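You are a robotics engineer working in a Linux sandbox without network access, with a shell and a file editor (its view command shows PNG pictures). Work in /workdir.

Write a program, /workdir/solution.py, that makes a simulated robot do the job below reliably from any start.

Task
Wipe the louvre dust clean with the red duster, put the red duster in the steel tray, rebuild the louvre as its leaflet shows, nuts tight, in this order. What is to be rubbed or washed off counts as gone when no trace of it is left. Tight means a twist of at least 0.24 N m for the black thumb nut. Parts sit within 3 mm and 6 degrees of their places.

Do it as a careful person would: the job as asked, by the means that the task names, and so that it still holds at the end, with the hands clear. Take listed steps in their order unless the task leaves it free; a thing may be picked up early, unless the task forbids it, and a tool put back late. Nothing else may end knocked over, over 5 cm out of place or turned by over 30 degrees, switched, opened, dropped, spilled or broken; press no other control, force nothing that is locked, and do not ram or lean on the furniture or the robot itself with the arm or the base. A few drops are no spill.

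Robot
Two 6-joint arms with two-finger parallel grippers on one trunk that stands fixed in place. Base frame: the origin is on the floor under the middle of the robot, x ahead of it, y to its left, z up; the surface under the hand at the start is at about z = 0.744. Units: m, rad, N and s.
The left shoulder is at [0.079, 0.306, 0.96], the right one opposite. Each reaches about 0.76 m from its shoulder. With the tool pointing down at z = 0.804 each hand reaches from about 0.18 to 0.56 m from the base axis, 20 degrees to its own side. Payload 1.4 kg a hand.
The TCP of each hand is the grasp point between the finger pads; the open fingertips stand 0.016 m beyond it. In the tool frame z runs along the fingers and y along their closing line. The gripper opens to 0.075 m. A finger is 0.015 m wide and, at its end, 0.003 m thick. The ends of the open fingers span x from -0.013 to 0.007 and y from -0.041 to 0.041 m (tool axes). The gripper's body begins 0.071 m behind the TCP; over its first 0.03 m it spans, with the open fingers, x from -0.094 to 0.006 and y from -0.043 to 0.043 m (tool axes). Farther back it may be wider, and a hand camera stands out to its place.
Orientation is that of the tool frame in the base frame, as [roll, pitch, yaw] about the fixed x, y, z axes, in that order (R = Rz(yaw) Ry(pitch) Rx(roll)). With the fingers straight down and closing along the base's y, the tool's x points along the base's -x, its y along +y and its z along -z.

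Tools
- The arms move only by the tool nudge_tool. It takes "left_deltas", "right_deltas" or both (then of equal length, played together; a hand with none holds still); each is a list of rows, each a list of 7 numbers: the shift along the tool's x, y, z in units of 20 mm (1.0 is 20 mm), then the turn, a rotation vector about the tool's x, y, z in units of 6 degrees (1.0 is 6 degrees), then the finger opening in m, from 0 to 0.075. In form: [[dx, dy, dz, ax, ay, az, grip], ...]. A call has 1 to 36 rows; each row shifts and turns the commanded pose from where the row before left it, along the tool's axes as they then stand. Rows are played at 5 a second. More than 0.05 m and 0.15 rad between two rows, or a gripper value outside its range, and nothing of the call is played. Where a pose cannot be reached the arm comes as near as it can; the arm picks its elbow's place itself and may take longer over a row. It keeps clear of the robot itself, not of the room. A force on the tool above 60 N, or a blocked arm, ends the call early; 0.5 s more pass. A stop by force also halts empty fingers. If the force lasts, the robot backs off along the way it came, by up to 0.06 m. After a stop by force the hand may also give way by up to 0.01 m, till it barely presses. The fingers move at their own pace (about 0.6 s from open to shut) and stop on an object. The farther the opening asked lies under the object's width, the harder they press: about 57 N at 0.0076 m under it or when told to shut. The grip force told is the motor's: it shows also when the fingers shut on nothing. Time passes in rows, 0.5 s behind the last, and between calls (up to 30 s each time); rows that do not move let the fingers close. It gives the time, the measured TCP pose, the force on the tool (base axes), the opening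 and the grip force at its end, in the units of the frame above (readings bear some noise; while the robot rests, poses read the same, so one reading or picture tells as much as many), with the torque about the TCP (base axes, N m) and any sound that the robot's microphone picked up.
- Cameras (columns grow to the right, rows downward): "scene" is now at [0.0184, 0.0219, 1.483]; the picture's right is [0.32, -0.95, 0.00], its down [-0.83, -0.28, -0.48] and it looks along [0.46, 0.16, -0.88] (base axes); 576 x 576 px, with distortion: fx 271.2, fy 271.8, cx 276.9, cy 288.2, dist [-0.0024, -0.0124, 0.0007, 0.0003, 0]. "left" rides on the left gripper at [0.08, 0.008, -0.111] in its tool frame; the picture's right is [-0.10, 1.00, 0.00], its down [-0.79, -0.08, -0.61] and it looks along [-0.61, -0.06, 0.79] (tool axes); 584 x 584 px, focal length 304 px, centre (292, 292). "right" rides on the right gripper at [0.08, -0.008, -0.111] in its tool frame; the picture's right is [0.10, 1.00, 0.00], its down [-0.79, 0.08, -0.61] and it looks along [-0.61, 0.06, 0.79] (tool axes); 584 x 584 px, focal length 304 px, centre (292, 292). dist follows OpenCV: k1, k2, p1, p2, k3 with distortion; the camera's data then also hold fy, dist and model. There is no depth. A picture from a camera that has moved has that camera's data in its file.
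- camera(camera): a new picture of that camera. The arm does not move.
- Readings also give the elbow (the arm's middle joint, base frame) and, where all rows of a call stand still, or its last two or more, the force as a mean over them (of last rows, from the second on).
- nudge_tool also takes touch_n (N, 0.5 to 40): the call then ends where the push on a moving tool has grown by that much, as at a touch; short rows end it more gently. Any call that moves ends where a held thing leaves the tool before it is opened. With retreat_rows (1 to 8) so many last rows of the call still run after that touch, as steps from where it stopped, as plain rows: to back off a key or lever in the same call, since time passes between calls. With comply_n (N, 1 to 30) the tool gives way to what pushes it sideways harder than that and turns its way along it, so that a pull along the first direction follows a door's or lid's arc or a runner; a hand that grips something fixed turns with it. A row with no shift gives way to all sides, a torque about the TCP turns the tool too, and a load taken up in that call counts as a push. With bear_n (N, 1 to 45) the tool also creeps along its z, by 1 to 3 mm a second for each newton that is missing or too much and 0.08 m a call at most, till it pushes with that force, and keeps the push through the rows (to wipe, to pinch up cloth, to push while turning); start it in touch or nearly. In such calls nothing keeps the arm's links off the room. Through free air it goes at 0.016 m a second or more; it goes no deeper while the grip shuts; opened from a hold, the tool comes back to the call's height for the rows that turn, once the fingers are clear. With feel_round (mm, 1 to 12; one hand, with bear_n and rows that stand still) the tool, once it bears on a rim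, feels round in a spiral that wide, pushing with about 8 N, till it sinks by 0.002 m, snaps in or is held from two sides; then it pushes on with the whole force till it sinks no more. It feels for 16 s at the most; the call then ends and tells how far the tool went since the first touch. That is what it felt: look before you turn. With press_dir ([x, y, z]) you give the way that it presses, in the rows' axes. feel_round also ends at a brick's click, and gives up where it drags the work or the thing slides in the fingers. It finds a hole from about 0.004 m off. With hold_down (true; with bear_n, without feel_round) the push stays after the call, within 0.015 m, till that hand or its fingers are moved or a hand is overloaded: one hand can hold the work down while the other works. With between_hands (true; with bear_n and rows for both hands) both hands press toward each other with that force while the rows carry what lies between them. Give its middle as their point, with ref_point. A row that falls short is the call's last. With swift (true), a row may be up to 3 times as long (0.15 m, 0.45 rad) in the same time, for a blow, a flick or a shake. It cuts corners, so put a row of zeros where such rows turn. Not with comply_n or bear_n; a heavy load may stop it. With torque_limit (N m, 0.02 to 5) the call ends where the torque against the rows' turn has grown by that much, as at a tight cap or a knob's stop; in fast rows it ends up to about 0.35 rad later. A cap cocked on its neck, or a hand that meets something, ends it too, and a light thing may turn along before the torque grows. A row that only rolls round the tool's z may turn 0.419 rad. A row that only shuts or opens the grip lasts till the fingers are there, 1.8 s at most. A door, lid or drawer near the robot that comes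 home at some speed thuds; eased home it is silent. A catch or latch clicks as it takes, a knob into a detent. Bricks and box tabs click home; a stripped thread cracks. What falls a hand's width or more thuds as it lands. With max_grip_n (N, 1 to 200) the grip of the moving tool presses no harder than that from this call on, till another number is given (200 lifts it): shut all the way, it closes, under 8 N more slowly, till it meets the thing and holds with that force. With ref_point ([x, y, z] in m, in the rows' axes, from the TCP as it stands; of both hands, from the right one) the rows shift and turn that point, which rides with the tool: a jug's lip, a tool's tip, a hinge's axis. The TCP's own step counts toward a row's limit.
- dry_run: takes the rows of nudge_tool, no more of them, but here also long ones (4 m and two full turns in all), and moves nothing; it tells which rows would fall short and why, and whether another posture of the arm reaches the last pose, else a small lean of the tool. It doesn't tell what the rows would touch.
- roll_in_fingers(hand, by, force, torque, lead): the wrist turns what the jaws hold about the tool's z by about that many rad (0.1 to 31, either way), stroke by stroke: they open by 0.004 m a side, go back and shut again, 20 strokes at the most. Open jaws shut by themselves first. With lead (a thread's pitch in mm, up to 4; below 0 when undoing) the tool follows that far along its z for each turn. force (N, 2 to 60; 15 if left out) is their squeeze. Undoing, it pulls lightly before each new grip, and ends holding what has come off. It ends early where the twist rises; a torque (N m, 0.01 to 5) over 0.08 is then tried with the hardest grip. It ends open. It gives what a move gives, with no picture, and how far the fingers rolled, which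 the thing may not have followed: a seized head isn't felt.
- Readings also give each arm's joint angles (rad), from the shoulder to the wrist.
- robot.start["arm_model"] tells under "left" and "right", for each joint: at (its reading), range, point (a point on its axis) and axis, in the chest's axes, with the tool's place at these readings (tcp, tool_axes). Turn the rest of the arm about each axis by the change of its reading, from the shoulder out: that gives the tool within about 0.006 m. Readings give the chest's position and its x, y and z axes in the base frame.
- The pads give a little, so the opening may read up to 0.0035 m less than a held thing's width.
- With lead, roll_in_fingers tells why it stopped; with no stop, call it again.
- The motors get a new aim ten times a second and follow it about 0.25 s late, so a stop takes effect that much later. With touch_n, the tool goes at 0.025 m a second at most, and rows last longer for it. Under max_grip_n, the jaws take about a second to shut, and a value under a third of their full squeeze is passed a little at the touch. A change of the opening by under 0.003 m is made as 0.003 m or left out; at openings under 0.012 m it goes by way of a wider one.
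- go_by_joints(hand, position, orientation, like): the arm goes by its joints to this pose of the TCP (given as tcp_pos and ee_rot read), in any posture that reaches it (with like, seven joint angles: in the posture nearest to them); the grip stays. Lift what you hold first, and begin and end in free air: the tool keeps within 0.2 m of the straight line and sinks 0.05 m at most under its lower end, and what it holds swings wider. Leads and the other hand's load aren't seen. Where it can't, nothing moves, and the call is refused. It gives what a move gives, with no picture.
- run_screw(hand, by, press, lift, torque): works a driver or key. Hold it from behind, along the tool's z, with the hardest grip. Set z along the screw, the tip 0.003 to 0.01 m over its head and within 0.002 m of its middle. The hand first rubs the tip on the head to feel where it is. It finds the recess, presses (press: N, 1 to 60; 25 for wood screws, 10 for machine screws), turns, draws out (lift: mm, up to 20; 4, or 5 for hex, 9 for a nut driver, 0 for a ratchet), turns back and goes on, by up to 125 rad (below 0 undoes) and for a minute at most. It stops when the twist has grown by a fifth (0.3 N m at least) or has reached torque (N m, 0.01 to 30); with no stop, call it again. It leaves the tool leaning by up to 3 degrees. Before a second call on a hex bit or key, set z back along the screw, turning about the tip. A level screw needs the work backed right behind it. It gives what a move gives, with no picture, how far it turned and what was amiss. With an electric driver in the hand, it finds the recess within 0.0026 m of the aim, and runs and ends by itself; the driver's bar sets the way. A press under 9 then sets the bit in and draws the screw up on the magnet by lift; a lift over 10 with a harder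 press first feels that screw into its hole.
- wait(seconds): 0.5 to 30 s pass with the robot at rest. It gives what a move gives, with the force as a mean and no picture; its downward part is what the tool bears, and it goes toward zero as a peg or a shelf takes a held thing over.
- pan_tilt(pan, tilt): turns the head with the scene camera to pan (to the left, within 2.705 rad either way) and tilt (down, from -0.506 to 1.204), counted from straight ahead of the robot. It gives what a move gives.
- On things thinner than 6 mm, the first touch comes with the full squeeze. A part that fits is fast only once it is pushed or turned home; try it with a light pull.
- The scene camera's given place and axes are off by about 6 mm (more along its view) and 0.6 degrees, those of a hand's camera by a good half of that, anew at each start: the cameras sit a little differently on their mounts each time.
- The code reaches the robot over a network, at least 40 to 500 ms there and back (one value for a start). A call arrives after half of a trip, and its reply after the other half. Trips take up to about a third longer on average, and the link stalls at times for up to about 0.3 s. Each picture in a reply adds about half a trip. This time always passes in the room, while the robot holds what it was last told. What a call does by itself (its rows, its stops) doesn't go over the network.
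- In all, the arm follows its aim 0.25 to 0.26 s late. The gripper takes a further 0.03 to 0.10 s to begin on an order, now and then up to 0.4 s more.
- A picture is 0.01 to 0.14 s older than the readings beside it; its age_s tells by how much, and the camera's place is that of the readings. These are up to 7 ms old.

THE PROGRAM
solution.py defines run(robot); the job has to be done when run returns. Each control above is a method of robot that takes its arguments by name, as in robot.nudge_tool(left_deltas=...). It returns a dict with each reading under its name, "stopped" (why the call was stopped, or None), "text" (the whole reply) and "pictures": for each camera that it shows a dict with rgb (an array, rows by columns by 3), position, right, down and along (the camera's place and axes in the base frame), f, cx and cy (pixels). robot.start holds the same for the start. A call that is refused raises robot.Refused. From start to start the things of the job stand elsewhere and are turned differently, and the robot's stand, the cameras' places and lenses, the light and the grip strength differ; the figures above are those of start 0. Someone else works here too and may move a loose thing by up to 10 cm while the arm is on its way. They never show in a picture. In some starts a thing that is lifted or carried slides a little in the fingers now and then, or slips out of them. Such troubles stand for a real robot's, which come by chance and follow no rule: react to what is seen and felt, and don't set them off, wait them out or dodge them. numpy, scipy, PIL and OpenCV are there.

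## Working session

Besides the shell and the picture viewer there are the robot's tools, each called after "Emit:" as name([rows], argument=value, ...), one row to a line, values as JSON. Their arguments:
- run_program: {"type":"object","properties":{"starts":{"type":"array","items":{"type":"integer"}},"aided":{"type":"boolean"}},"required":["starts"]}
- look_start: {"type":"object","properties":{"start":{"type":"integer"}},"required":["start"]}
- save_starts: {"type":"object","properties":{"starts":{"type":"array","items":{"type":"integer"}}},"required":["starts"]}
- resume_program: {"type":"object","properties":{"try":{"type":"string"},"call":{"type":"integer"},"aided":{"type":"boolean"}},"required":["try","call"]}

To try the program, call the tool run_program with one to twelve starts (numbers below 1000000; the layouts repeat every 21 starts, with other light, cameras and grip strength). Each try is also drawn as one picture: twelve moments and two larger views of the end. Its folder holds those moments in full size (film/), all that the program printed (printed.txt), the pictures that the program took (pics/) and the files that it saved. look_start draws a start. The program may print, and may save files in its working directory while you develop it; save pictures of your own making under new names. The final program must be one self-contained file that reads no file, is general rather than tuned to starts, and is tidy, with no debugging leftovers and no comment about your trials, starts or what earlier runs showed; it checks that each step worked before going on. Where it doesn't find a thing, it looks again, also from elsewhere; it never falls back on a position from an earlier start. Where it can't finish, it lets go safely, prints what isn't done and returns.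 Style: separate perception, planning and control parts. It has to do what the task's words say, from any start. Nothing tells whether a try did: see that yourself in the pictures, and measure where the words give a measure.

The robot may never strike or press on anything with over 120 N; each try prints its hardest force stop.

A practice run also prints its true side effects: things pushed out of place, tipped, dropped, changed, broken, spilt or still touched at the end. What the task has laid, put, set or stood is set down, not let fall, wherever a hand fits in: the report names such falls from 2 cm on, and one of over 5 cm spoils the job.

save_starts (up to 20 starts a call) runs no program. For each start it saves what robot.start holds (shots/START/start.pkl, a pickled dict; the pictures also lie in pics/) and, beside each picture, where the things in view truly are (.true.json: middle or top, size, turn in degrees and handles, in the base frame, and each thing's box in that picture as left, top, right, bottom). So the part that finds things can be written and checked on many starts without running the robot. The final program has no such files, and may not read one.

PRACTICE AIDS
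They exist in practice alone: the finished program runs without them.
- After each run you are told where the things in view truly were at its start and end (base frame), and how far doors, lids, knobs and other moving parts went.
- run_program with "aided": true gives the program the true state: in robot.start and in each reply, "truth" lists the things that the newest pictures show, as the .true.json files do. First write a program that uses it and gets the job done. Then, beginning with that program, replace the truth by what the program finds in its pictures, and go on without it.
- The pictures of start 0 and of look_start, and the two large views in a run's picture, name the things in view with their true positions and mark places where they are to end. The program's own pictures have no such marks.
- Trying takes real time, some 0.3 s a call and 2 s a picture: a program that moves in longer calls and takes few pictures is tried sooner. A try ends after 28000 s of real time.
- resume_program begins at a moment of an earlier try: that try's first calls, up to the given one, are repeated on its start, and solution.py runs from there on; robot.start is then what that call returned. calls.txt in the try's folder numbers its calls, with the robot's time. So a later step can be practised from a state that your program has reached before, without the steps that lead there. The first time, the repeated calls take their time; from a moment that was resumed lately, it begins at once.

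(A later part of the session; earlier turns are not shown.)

```bash
cd /workdir && cat > st <<'E'
#!/usr/bin/env python
"""st run from to [max]: very compact log"""
import re,sys,glob
A=sys.argv
for run,a,b in zip(A[1::3],A[2::3],A[3::3]):
  o='== '+run
  for l in open(sorted(glob.glob('/workdir/runs/%s*'%run),key=len)[0]+'/log.txt'):
    m=re.match(r'\[(\d+)\] (.*)',l)
    if not m or not int(a)<=int(m[1])<=int(b): continue
    t=re.sub(r' +',' ',m[2]).replace('[ ','[').replace(' ]',']').replace('. ',' ').replace('.]',']').replace(',','').replace("['true' (",'T').replace(')]','').replace('.0 ',' ').replace('.0]',']').replace('-0 ','0 ').strip()
    if t.startswith(('pic','stock','TEXT','STOPPED','SLID','MOVED','PRINT','===')): continue
    if t.startswith('grasp'): t='\n'+m[1]+' '+t.split('->')[0][6:]
    if t.startswith('held'): t='\n '+m[1]+re.sub(r'held fit( \d+/\d+)/\d+ \[\S+ \S+ \S+ ',r'\1 [',t)
    if t.startswith('press'): t=re.sub(r'press \[(.*)\] .*',r'|\1',t)
    if t.startswith('TROUBLE'): t='!'+t[-22:]
    o+=' '+t
  print(o)
E
chmod +x st; ./st 020_start1 547 770 020_start7 238 342 020_start8 402 508 020_start3 378 476 | cut -c1-330
```

```text
== 020_start1 seen [-0.2 0.5] sits True T[121.6 239.1 -30] 0 
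550 left 0.25 [117.5 237.7 -16.5] yaw 30 tilt 10 roll 0  |0.1 -0.5 -0.2 fingers 0.0222 35.9 
 559 24/29 [0.3 0 -0] T[88.6 -145 36] 0 mine [88.3 -146.7 37 -14.9] poise [0 -0.3 -0.4 -1.7] |-0.7 -0.6 7.6 |1.7 -2.1 7.8 |2.6 -0.6 7.7 |2.8 -2.2 7.8 |-0.6 0.5 0.4 |0.2 -0.4 0.6 |1.5 -0.2 0.2 caught False !s not go into its seat |-2.1 0.1 -2.6 
 584 26/28 [0.1 0.1 -0] T[86.6 -149.7 39] 0 mine [86.9 -150.5 39.1 -15.1] poise [0.1 0.4 -0.5 -1.2] |0.9 -0.6 7.8 |2 -2 7.6 |2.3 -1.2 7.5 |3.2 -2.5 7.8 |0.8 0.1 0.3 |-1.4 1.2 -0.7 |-1.1 -0.8 -0.2 caught False !s not go into its seat |-1.2 -0.1 -0.9 
 604 25/29 [0.1 0 -0.1] T[85.6 -149.5 36] 0 mine [86 -150.9 36.2 -15.2] poise [-0.1 -0.2 0.2 -0.2] |0.6 0.6 1 |0.5 -0.3 3 seen [-0.2 0.7] seen [0 1.5] sits True T[88.2 -146.9 18] 0 |-0.4 -0.4 -0.5 driven False left 160  tilt 5 roll 0 [0.02 0.05 0.06 0 0.04 0.06 0.02 0.06 0.07 -0.01 0.06 0.06 0.04 0.03 0.02 0.04 0.11 0.11 0.07 0.
681 left 0.54 [252.2 38.5 -16.6] yaw 0 tilt 30 roll 0  |-1.6 1 -0.6 fingers 0.0222 35.6 
 691 32/32 [1.7 0.1 -0.3] T[88.2 -146.9 12] 0 mine [-86.1 147.2 36.4 29.6] poise [-0.2 -0.9 -1.1 -1.4] |0.5 -0.4 6.9 |0.4 -0.9 7.3 |0.7 -1.3 7 |-0.2 -0.9 7.9 |-1.9 -2.3 5.9 |-4.3 -1.8 5.2 |-0.5 -2.1 6.5 caught False !s not go into its seat |-2.1 -2.1 6.7 
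 716 30/30 [0.3 0 -0.1] T[88.2 -146.9 12] 0 mine [-87.3 147.7 38.4 29.8] poise [-0.1 -0.4 -0.1 -0.9] |0.2 -0.4 7.4 |0.1 -1 8 |0.1 0.3 8.2 |0.1 0.9 8.3 |-3 -2.3 5.3 |-4 -1.5 5.7 |-1.3 -1 6.7 caught False !s not go into its seat |-1.2 -1.2 7 
 738 28/29 [0.1 0 -0.1] T[88.2 -146.9 12] 0 mine [-89 148.2 38.3 30] poise [0 0.6 -0.4 -0.6] |0.5 0 7.7 |0.6 -0.1 7.7 |0.2 -0.1 7.7 |0.9 -0.5 7.3 |-0.2 -1.1 6.2 |-3.8 -3 4.8 |0 -2.4 5.9 caught False !s not go into its seat |-0.9 -1.3 6.3 
 757 28/29 [0.1 0 -0.1] T[88.2 -146.9 12] 0 mine [-86.9 148 38.2 30] poise [0.1 -0.5 -0.2 -1] |-0.6 -0.5 7.8 |-0.3 -0.3 9.6 |0.1 -0.5 9.1 |-0.3 -0.1 8.7 |-3.6 -2.4 6 |-2.8 -1.1 6.5 |-1.3 -1.3 7.6 caught False !s not go into its seat
== 020_start7 seen [0.1 1.4] sits True T[1.1 0.9 0] 0 
241 left 1.83 [16.2 473.1 -2.4] yaw -1.9 tilt 5 roll 5  |-1.8 -0.9 -0.9 fingers 0.0278 56.8 
 250 49/82 [-0.2 0.4 -0.4] T[86.9 30.3 28] 0 mine [87.4 -10.7 33.1 -89.8] poise [-0.1 -2.3 0.6 -1.2] |-1.6 1.3 6.9 |-0.8 1.2 5.8 |-0.6 -0.6 4.3 |1.9 -3.5 4.3 |-1.7 -0.8 -0.6 |-0.1 -0.7 0.1 |-2 -0.3 -0.7 caught False !s not go into its seat |-2.8 2.3 -3 
 276 34/76 [-1.3 0.2 -0.3] T[86.7 42.6 24] 6 mine [86.1 -15.2 31.6 -90] poise [0.1 -0.3 0.3 -1.6] |0.2 -0.5 4.4 |1.4 -2.8 4.5 |2.9 -4.3 4.4 |2.3 -5.1 4.3 |-0.8 -1 -0.5 |1 -0.8 -0.3 |-0.9 0.4 -0.4 caught False !s not go into its seat |-2.6 1.4 -2.2 
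 296 32/75 [-1.3 0.2 -0.3] T[85.7 42.9 25] 6 mine [85.9 -14 32.2 -90] poise [-0.1 -2.5 1.6 -2.3] |0.1 -0.2 4.1 |1.3 -2.5 4.4 |0.9 -4.1 4.4 |1.9 -3.9 4.3 |-0.7 -1.2 -0.4 |-0.1 -0.7 0.2 |-2.3 1.7 -0.1 caught False !s not go into its seat |-2.7 0.8 -1.5 
 323 34/74 [-1.4 0.2 -0.3] T[85.5 41.9 26] 6 mine [85.5 -16.4 32.6 -90] poise [-0.1 -2 0 -2.5] |-1.3 -0.1 4.2 |0.1 -1 4 |2.3 -2.6 4 |0.8 -2.5 3.8 |-1.6 0.4 -0.3 |0.6 -0.2 -0.3 |-1.7 -0.4 -0.4 caught False !s not go into its seat
== 020_start8 seen [0.1 0.3] sits True T[87 2.5 3] 0 
405 left 2.5 [-1.3 443.4 -5.7] yaw 3.8 tilt 25 roll 0  |-1.5 -1.8 -3.4 |0.1 -0.2 -2 fingers 0.0282 59.0 
 415 101/134 [-1.2 0 -0.3] T[-87 0 28] 1 mine [-88.3 -19.1 30.7 -90.3] poise [0 -1.9 0.4 -2.2] |0.6 0.8 6.1 |4.5 1.8 5.8 |2.8 1.7 5.7 |1.6 1.5 5.8 |-2.9 -0.2 0.3 |0.2 1.7 -0.2 |-1.1 0.1 -0.6 caught False !s not go into its seat |0.2 0.7 -0.3 
 444 170/178 [-0.4 -0.1 -1.3] T[-86.7 20.6 31] 1 mine [-87.8 16.8 32.2 -90.2] poise [-0.1 0.2 0.5 0.2] |1.8 1.4 6.1 |3.8 1.3 6.1 |4 1.1 6 |3.9 1.4 5.6 |-2.6 0.6 -0.2 |1.5 -0.1 -0.1 |-1.3 -0.8 -0.7 caught False !s not go into its seat |-0.4 0.6 -2.2 
 461 165/176 [-0.3 0 -0.7] T[-86.7 3.1 32] 1 mine [-88 0.1 33.4 -89.9] poise [-0.2 0.4 -0.3 -1.1] |1.9 0.6 6.4 |3.5 1.2 6 |3.4 0.3 6 |0.5 -1.6 2.1 |0.4 -1.4 6.7 swung False fit 125/135/220 [0 -2.7 0.1 0.7 -0.1 0.1] !s not go into its seat |-1.5 0.2 -2.4 
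 486 119/147 [-0.6 -0.3 1.5] T[-85.7 3.4 37] 2 mine [-86.8 0.7 36.4 -89.8] poise [0 -0.4 0.1 -0.4] |1.5 1.2 6 |2 1.7 5.3 |4.6 2 5.2 |5.3 2.7 5.3 |-1.2 1.2 -0.4 |2.7 0.7 0.2 |-0.2 0.9 -0.4 caught False !s not go into its seat
== 020_start3 seen [0.1 1.4] sits True T[0.3 0 0] 0 
384 left 2.33 [-37.7 388 -6] yaw -7.3 tilt 5 roll 5  |0.3 0.8 1.2 fingers 0.0282 55.6 
 394 53/83 [-0.6 0.1 -0.1] T[85.1 4 30] 1 mine [84.3 -10 31.1 -90] poise [0.1 -2.5 0.5 -4.7] |-0.3 0.4 6.2 |1.9 1.4 6.3 |2 -0.4 6.2 |1.6 0.6 6.1 |-3.8 0 -0.3 |1.5 -0.6 0 |-1.8 -0.6 -0.5 caught False !s not go into its seat |-3.7 0.1 -4.8 
 423 59/85 [-1.6 -0.3 0.1] T[85 15.1 28] 2 mine [84.4 5.5 30.5 -90] poise [-0.3 -4.9 0 -4.6] |-1.6 0 6.2 |1.3 1.6 6.2 |2 0.5 6.2 |1.1 0 6.5 |-3.4 -0.1 -0.8 |-1 0 -0.3 |-2.9 0.3 -1.3 caught False !s not go into its seat |-3.4 0.7 -3.5 
 452 69/87 [0.3 -0.1 0.1] T[84.8 11 29] 2 mine [84.7 10.5 32.2 -89.9] poise [0 -3.3 0.8 -5.4] |-0.1 0.6 -2.8 |0.1 0.7 3.4 swung True fit 72/89/220 [-0.1 0.8 -0.5 0.5 1.2 -0.1] seen [3.5 -1.7] seen [-0.1 0.3] sits True T[88.8 0.6 2] 0
```

```bash
cd /workdir && wc -l src/* dev/*.py && cat src/70_arm.py src/65_grasps.py
```

```text
   169 src/10_geometry.py
   208 src/20_shapes.py
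   307 src/30_pictures.py
    92 src/40_calibration.py
   235 src/50_finding.py
   124 src/60_room.py
   211 src/65_grasps.py
   159 src/70_arm.py
   168 src/80_cell.py
   397 src/85_handling.py
   144 src/90_job.py
    72 dev/ba0.py
    81 dev/ba1.py
    38 dev/base0.py
     6 dev/build.py
    50 dev/dv.py
    26 dev/e1.py
    35 dev/e2.py
    30 dev/e3.py
    25 dev/e4.py
    55 dev/e5.py
    30 dev/e6.py
    25 dev/e7.py
    56 dev/e8.py
    11 dev/ed.py
    12 dev/fing.py
    40 dev/fing2.py
    64 dev/job.py
    37 dev/kfit.py
    28 dev/kfit2.py
    37 dev/kin.py
  2214 dev/lib.py
    75 dev/log.py
     9 dev/m1.py
    15 dev/m2.py
    12 dev/m3.py
    21 dev/m4.py
    13 dev/mont.py
    14 dev/rect.py
    15 dev/snaps.py
    12 dev/sp.py
    13 dev/t1.py
    11 dev/t10.py
    26 dev/t11.py
    17 dev/t12.py
     6 dev/t13.py
    18 dev/t14.py
    20 dev/t2.py
    10 dev/t3.py
    19 dev/t4.py
    26 dev/t5.py
    12 dev/t6.py
    16 dev/t7.py
     9 dev/t8.py
    10 dev/t9.py
    15 dev/why.py
    10 dev/wire.py
  5610 total


# ======================================================================================================
# Control: moving one arm
# ======================================================================================================


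class Trouble(Exception):
    """A step did not go as it should."""


class Arm:
    """Plays joint paths as rows of nudge_tool and keeps track of the commanded pose.

    The joints stick a few millimetres short of their aim. Rocking them ever less about the aim
    brings them to rest on it.
    """

    ROW_SHIFT, ROW_TURN, ROWS = 0.045, 0.14, 36
    LAG = np.array([5, 13, 8, 7, 8, 8]) * 0.001
    ROCKING = np.array([0.6, 0, 0, 0, 1, 1])
    SETTLING = np.r_[np.linspace(0.022, 0.004, 8) * (-1) ** np.arange(8), 0]

    def __init__(self, robot, name, side):
        self.robot, self.name, self.kinematics = robot, name, Kinematics(side)
        self.calibration, self.whites, self.parked, self.lag = None, [], False, self.LAG
        self.take(robot.start)
        self.aim, self.grip = self.reading, Hand.OPEN
        self.told_mount = inv(self.reading) @ Picture(robot.start["pictures"][name]).told

    def take(self, reply):
        def value(key):
            return reply[f"{self.name}_{key}"]

        self.reading = pose(value("tcp_pos"), Rotation.from_euler("xyz", value("ee_rot")).as_matrix())
        self.q = self.kinematics.inverse(self.reading)
        self.opening, self.squeeze = value("gripper_width"), value("gripper_force")
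        self.force, self.moment = np.array(value("wrist_force")), np.array(value("moment"))
        self.angles, self.stopped = value("joint angles"), reply["stopped"]

    @property
    def tool(self):
        return self.calibration.tool(self.q)

    @property
    def aimed_joints(self):
        return self.kinematics.inverse(self.aim)

    def links(self):
        joints = apply(self.calibration.base(self.calibration.values), self.kinematics.chain(self.q)[0])
        return [(joints[i], joints[i + 1]) for i in (1, 2, 3)]

    def blocks(self):
        """The links and the hand, with some room round them."""
        hand = Box(self.tool @ pose([0.005, 0, 0.03]), (0.24, 0.15, 0.26))
        return [Box.round_line(a, b, 0.05) for a, b in self.links()] + [hand]

    def silhouette(self):
        """Convex sets of points that cover the arm in a picture."""
        ball = np.array([way for way in itertools.product((-1, 0, 1), repeat=3) if any(way)])
        ball = 0.058 * ball / norm(ball)[:, None]
        hand = Hand.blocks_in_view(self.opening) + [Hand.MOTOR.corners(), np.vstack([Hand.CAMERA.corners(), Hand.MOTOR.corners()[:4]])]
        return [np.vstack([a + ball, b + ball]) for a, b in self.links()] + [apply(self.tool, points) for points in hand]

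    def rows_to(self, joints, grips, longest):
        aims, rows, last = self.kinematics.forward(joints), [], self.aim
        for aim, grip in zip(aims, grips):
            step = untwist(inv(last) @ aim)
            pieces = int(max(norm(step[3:]) / self.ROW_SHIFT, norm(step[:3]) / self.ROW_TURN) / longest) + 1
            for piece in blend(last, aim, np.arange(1, pieces + 1) / pieces):
                step = untwist(inv(last) @ piece)
                rows.append(([*step[3:] / 0.02, *step[:3] / (6 * DEG), grip], piece))
                last = piece
        return rows

    def anchor(self):
        """Rows count from the commanded pose, which no reading tells and which the robot may shift. This sets it anew."""
        orientation = Rotation.from_matrix(self.aim[:3, :3]).as_euler("xyz")
        try:
            self.take(self.robot.go_by_joints(hand=self.name, position=place_of(self.aim).tolist(),
                                              orientation=orientation.tolist(), like=list(self.angles)))
        except self.robot.Refused as refusal:
            raise Trouble(f"a move was refused: {refusal}") from None

    def play(self, joints, grip=None, may_stop=False, **options):
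        """Runs through joint angles, one row each. Tells whether all rows ran."""
        grips = np.broadcast_to(self.grip if grip is None else grip, len(joints)).clip(0, Hand.OPEN)
        rows = self.rows_to(np.asarray(joints), grips, 3 if options.get("swift") else 1)
        self.parked = False
        for first in range(0, len(rows), self.ROWS):
            deltas, aims = zip(*rows[first:first + self.ROWS])
            try:
                self.take(self.robot.nudge_tool(**{f"{self.name}_deltas": np.round(deltas, 6).tolist()}, **options))
            except self.robot.Refused as refusal:
                raise Trouble(f"a move was refused: {refusal}") from None
            self.aim, self.grip = self.reading if self.stopped else aims[-1], deltas[-1][6]
            if self.stopped and may_stop:
                return False
            if self.stopped:
                raise Trouble(f"the {self.name} arm stopped: {self.stopped}")
        return True

    def paced(self, path, speed=1.0):
        """A dense joint path thinned out to rows that start and end gently."""
        steps = untwist(inv(self.kinematics.forward(path[:-1])) @ self.kinematics.forward(path[1:]))
        effort = np.r_[0, np.cumsum(np.maximum(norm(steps[:, 3:]) / self.ROW_SHIFT, norm(steps[:, :3]) / self.ROW_TURN) + 1e-9)]
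        count = int(1.25 * effort[-1] / speed) + 2
        shares = 0.6 * np.arange(1, count + 1) / count + 0.4 * eased(count)
        return np.stack([np.interp(shares * effort[-1], effort, column) for column in path.T], 1)

    def led(self, tools):
        """Rows through true poses, each joint's aim leading by as much as that joint lags."""
        joints = self.calibration.joints(tools)
        leads = [np.zeros(6)]
        for step in np.diff(np.vstack([self.q, joints]), axis=0):
            leads.append(np.clip(leads[-1] + step / 0.008, -1, 1))
        return joints + self.lag * leads[1:] * np.abs(leads[1:])

    def line(self, tool, step=0.005):
        way = untwist(inv(self.tool) @ tool)
        count = int(max(norm(way[3:]) / step, norm(way[:3]) / (6 * step))) + 1
        return self.led(blend(self.tool, tool, np.arange(1, count + 1) / count))

    def glide(self, tool, grip=None, step=0.005):
        """Moves straight to a true pose through free air, and learns from where the joints come to rest."""
        way = self.calibration.joints(tool) - self.q
        self.play(self.line(tool, step), grip)
        short = (self.calibration.joints(tool) - self.q) * np.sign(way)
        self.lag = np.clip(self.lag + 0.25 * np.clip(short, -0.006, 0.006) * (np.abs(way) > 0.025), 0.5 * self.LAG, 1.8 * self.LAG)

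    def press(self, tool, step=0.005):
        """Moves straight toward a pose that something may keep it from reaching."""
        self.play(self.line(tool, step))

    def miss(self, tool):
        """From a true pose to the tool's own: turn and shift, in the room's axes."""
        return np.r_[rotvec(self.tool[:3, :3] @ tool[:3, :3].T), place_of(self.tool) - place_of(tool)]

    def settle(self, tool, tolerance=0.0007, tries=4):
        """Rocks the joints that move the tool sideways, ever less, until they rest where this pose wants them."""
        joints = self.calibration.joints(tool)
        for _ in range(tries):
            aside = untwist(inv(tool) @ self.calibration.tool(np.where(self.ROCKING, self.q, joints)))
            if norm(aside[3:]) + 0.06 * norm(aside[:3]) < tolerance:
                break
            middle = np.where(self.ROCKING, joints, self.aimed_joints)
            self.play(middle + np.outer(self.SETTLING, self.ROCKING))

    def poise(self, tool, point, tolerance, tries=4):
        """Comes down to a pose until a point that rides with the tool is plumb above where it should be."""
        for attempt in range(tries):
            self.glide(raised(tool, 0.018), step=0.008)
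            self.settle(raised(tool, 0.018), tolerance, 2)
            self.glide(tool)
            if norm((apply(self.tool, [point]) - apply(tool, [point]))[0, :2]) < tolerance * (1 + attempt / 4):
                break

    def set_fingers(self, opening, force=200):
        self.play([self.aimed_joints], opening, max_grip_n=force)


# ======================================================================================================
# Planning: how to hold a part
# ======================================================================================================


class Grip:
    """How one kind of part may be held: how far from its middle, how deep, with how much room, how hard.

    The hand may roll aside to reach farther. A tall part then squares up between the pads, a wide one stays as it lies.
    """

    PAD = np.array([-0.5, 0, 11]) * MM
    TILTS = np.arange(0, 41, 5) * DEG

    def __init__(self, part, offsets, depth, room, force, turns=2, rolls=(0,)):
        self.part, self.depth, self.force, self.rolls = part, depth * MM, force, np.array(rolls) * DEG
        self.opening, self.squares_up = part.size[1] + room * MM, part.size[2] > part.size[1]
        self.turns = pose(rotation=rot_about(2, np.arange(turns) * 2 * np.pi / turns))
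        self.offsets, self.tilts = grid(np.array(offsets) * MM, self.TILTS)
        self.costs = 2 * (self.tilts - 8 * DEG) ** 2 + np.abs(self.offsets - self.offsets[0]) / 0.04

    def between_pads(self, place):
        """The part's pose in tool axes once the pads have shut on it."""
        along = place[:3, 0] * [1, 0, 1] / np.hypot(place[0, 0], place[2, 0])
        up = np.cross(along, place[:3, 1] * ([0, 1, 0] if self.squares_up else 1))
        axes = np.c_[along, np.cross(up, along), up] / [1, norm(up), norm(up)]
        return pose([place[0, 3], axes[1, 2] * self.part.size[2] / 2, place[2, 3]], axes)

    def holds(self, roll=0.0):
        """The tool's poses in the part's axes."""
        axes = tool_axes(0.0, self.tilts, roll)
        tips = np.vstack(Hand.fingers(Hand.FINGER_BLOCKS[0], self.part.size[1]))
        position = np.outer(self.offsets, [-1, 0, 0]) - axes @ self.PAD
        position[:, 2] = -self.depth - (axes @ tips.T)[:, 2].min(1)
        return pose(position, axes)


GRIPS = {grip.part: grip for grip in (
    Grip(VANE, offsets=(28, 15, 0), depth=21, room=18, force=200),
    Grip(BAR, offsets=(70, 98, 42), depth=13, room=15, force=200, rolls=(0, -9, 9, -18, 18)),
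    Grip(STRIP, offsets=(72, 44, 14, 126), depth=8, room=14, force=200, rolls=(0, -5, 5)),
    Grip(NUT, offsets=(0,), depth=11, room=12, force=35, turns=24))}
HOVER = 0.06


def hand_costs(room, calibration, tools, opening, without):
    """How awkward it is to come down to each tool pose; infinite where it cannot be done."""
    flat, without = tools.reshape(-1, 4, 4), [*without, *room.idle_arm]
    joints = calibration.rough_joints(np.stack([flat, raised(flat, HOVER)]))
    slack = calibration.kinematics.slack(joints).min(0)
    reached = (slack > 0.03) & (norm(place_of(flat)[:, :2] - place_of(calibration.root)[:2]) > 0.16)
    costs = np.where(reached, 1.5 * soft(-slack, -0.25, 0) ** 2 + 0.2 * joints[0, :, 5] ** 2, np.inf)
    if reached.any():
        gaps = np.min([room.clearance(raised(flat[reached], height), opening, without, table=False)
                       for height in (0, 0.015, HOVER)], 0)
        costs[reached] += np.where(gaps > 0.0005, 3 * soft(-gaps, -0.007, 0) ** 2, np.inf)
    return costs.reshape(tools.shape[:-2])


class Grasp:
    """The best way for one arm to take a thing so that it can be set down at one of the goals."""

    def __init__(self, room, arm, thing, goals):
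        self.arm, self.thing, self.grip, self.cost = arm, thing, GRIPS[thing.part], np.inf
        grip = self.grip
        goals = (np.array(goals)[:, None] @ grip.turns).reshape(-1, 4, 4)
        for roll in grip.rolls:
            holds = grip.holds(roll)
            ends = raised(goals[:, None] @ (grip.holds() if grip.squares_up else holds), 0.003)
            here = hand_costs(room, arm.calibration, (thing.place @ grip.turns)[:, None] @ holds, grip.opening, [thing])
            there = hand_costs(room, arm.calibration, ends, thing.part.size[1] + 0.008, [thing])
            costs = here.min(0) + there.min(0) + grip.costs + 8 * abs(roll)
            best = costs.argmin()
            if costs[best] < self.cost:
                self.cost, self.hold = costs[best], holds[best]
                self.turn, self.goal = grip.turns[here[:, best].argmin()], goals[there[:, best].argmin()]

    @property
    def tool(self):
        return self.thing.place @ self.turn @ self.hold


def best_grasp(room, arms, things, goals):
    """The cheapest grasp of any of the things, with a preference for the arm that is at work."""
    return min((Grasp(room, arm, thing, goals) for arm in arms for thing in things),
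               key=lambda grasp: grasp.cost + 0.8 * grasp.arm.parked)


def free_spots(room, calibrations, room_needed, without=(), most=4):
    """A few bare places on the table, well apart from each other and as handy as can be for all these arms."""
    points = np.stack(grid(np.arange(-0.08, 0.31, 0.02), span(0.54, 0.02), [TABLE]), -1)
    blocks = room.leaflet + room.low_blocks(without) + [Box.between(-0.1, 0.1, -0.15, 0.15, TABLE, 0)]
    points = points[room.distance(points[:, None], blocks, 1.0) > room_needed]
    costs = np.max([np.abs(norm((points - place_of(calibration.root))[:, :2]) - 0.38) for calibration in calibrations], 0)
    spots = []
    for point in points[np.argsort(costs + 0.3 * norm(points))]:
        if len(spots) < most and all(norm(point - spot) > 0.06 for spot in spots):
            spots.append(point)
    return spots


def stopovers(room, arms, part, goals):
    """Places where a part can be put down on its way, and from which a hand gets it to one of the goals."""
    if part is NUT:
        places = [pose(spot + NUT.size[2] * UP) for spot in free_spots(room, [arm.calibration for arm in arms], 0.035, most=6)]
    else:
        places = [flat_pose(u, 0, part.size[2], np.pi / 2) for u in (-0.045, 0.045) if part is not VANE]
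    return [place for place in places if np.isfinite(best_grasp(room, arms, [Thing(part, place)], goals).cost)]


def heading_to(calibration, point):
    outward = point - place_of(calibration.root)
    return np.arctan2(outward[1], outward[0])


def within_reach(calibration, tool):
    """The pose, drawn toward the shoulder as far as it takes to reach it."""
    inward = -rot_about(2, heading_to(calibration, place_of(tool)))[:, 0]
    tools = shifted(tool, np.outer(np.arange(0, 0.2, 0.005), inward))
    return tools[np.argmax(calibration.kinematics.slack(calibration.rough_joints(tools)) > 0.03)]


def lookout(room, calibration, tool, shifts):
    """The first pose, of those shifted (ahead, aside, up) from a tool pose, that the open hand can take."""
    aside = np.cross(UP, np.cross(tool[:3, 1], UP))
    tools = shifted(tool, np.array(shifts) * MM @ [np.cross(aside, UP), aside, UP])
    fine = calibration.kinematics.slack(calibration.rough_joints(tools)) > 0.03
    fine &= room.clearance(tools, Hand.OPEN) > 0.012
    return tools[fine.argmax()] if fine.any() else raised(tool, HOVER)


class Turning:
    """The longest stroke in which an arm can turn a nut that sits on its stud."""

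    OPENING = 0.04

    def __init__(self, room, arm, nut):
        self.arm, self.place, self.cost = arm, pose(place_of(nut.place)), np.inf
        yaws = heading_to(arm.calibration, place_of(nut.place)) + span(110, 5) * DEG
        holds = raised(GRIPS[NUT].holds(), 0.0015)
        tools = (self.place @ flat_pose(0, 0, 0, yaws))[:, None] @ holds
        free = hand_costs(room, arm.calibration, tools, self.OPENING, [nut] + room.all_of(STRIP, fitted=True)) < 3
        for hold, tilt, column in zip(holds, Grip.TILTS, free.T):
            stroke = yaws[largest_patch(column)]
            stroke = stroke[np.abs(stroke - np.median(stroke)) < 85 * DEG] if len(stroke) else stroke
            cost = 3 / np.ptp(stroke) + 3 * tilt ** 2 if len(stroke) > 6 else np.inf
            if cost < self.cost:
                self.cost, self.hold, self.first, self.last = cost, hold, stroke[-1], stroke[0]

    def tools(self, yaws):
        return self.place @ flat_pose(0, 0, 0, yaws) @ self.hold


def on_fingertips(points, axes):
    return pose(points - axes @ [0, 0, Hand.TIP], axes)


class Pinch:
    """The best way for an arm to pinch up the duster, as near its middle as it can."""

    OPENING = 0.05

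    def __init__(self, room, arm, cloth):
        middle, heading = place_of(cloth.place), heading_to(arm.calibration, place_of(cloth.place))
        inner = cloth.points[cloth.hem_distances >= min(0.018, 0.7 * cloth.hem_distances.max())]
        aims = middle - np.outer(np.arange(0, 0.061, 0.015), rot_about(2, heading)[:, 0])
        spots = inner[norm(inner[:, None, :2] - aims[:, :2]).argmin(0)] * [1, 1, 0] + (TABLE + 0.002) * UP
        index, yaws, tilts = grid(range(len(spots)), heading + span(45, 15) * DEG, np.arange(0, 45, 4) * DEG)
        tools = on_fingertips(spots[index], tool_axes(yaws, tilts))
        under = [tray for tray in room.all_of(TRAY) if norm(place_of(tray.place) - middle) < 0.08]
        costs = hand_costs(room, arm.calibration, tools, self.OPENING, [cloth] + under)
        costs += 2 * tilts ** 2 + (norm((spots[index] - middle)[:, :2]) / 0.03) ** 2
        self.arm, self.cloth, self.tool, self.cost = arm, cloth, tools[costs.argmin()], costs.min()


def leaning(room, arm, points, without=()):
    """The tool axes with which the shut fingertips get best to all these points, and their cost."""
    points = np.array(points)
    farthest = points[norm(points - place_of(arm.calibration.root)).argmax()]
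    yaws, tilts, spins = grid(heading_to(arm.calibration, farthest) + span(20, 20) * DEG, np.arange(0, 66, 5) * DEG, span(90, 45) * DEG)
    axes = tool_axes(yaws, tilts) @ rot_about(2, spins)
    without = [*without, *room.all_of(DUSTER), *room.all_of(TRAY)]
    costs = hand_costs(room, arm.calibration, on_fingertips(points[:, None], axes), 0.01, without)
    costs = costs.max(0) + 2 * tilts ** 2 + 0.3 * spins ** 2
    return axes[costs.argmin()], costs.min()


class Drag:
    """How an arm can draw a nut over the table with its fingertips, to where it can be grasped for one of the goals."""

    def __init__(self, room, arm, nut, goals):
        self.arm, self.thing, self.cost = arm, nut, np.inf
        top = place_of(nut.place)
        if np.isinf(leaning(room, arm, [top], [nut])[1]):
            return
        turns, lengths = grid(span(150, 30) * DEG, (0.03, 0.06, 0.1, 0.14))
        ways = rot_about(2, heading_to(arm.calibration, top) + turns)[:, :, 0] * -lengths[:, None]
        tracks = top + ways[:, None] * np.linspace(0, 1, 15)[:, None] - 0.008 * UP
        gaps = room.distance(tracks.reshape(-1, 1, 3), room.blocks([nut])).reshape(len(ways), -1)
        free = (gaps.min(1) >= np.minimum(gaps[:, 0] - 0.001, 0.018)) & (gaps[:, -1] > 0.022) & (tracks[:, -1, 0] > -0.12)
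        for way in ways[free][np.argsort((np.abs(turns) + 5 * lengths)[free])]:
            if Grasp(room, arm, Thing(NUT, shifted(nut.place, way)), goals).cost < 3:
                self.way, (self.axes, self.cost) = way, leaning(room, arm, [top, top + way], [nut])
                if np.isfinite(self.cost):
                    break

    @property
    def tool(self):
        return on_fingertips(place_of(self.thing.place), self.axes)
```

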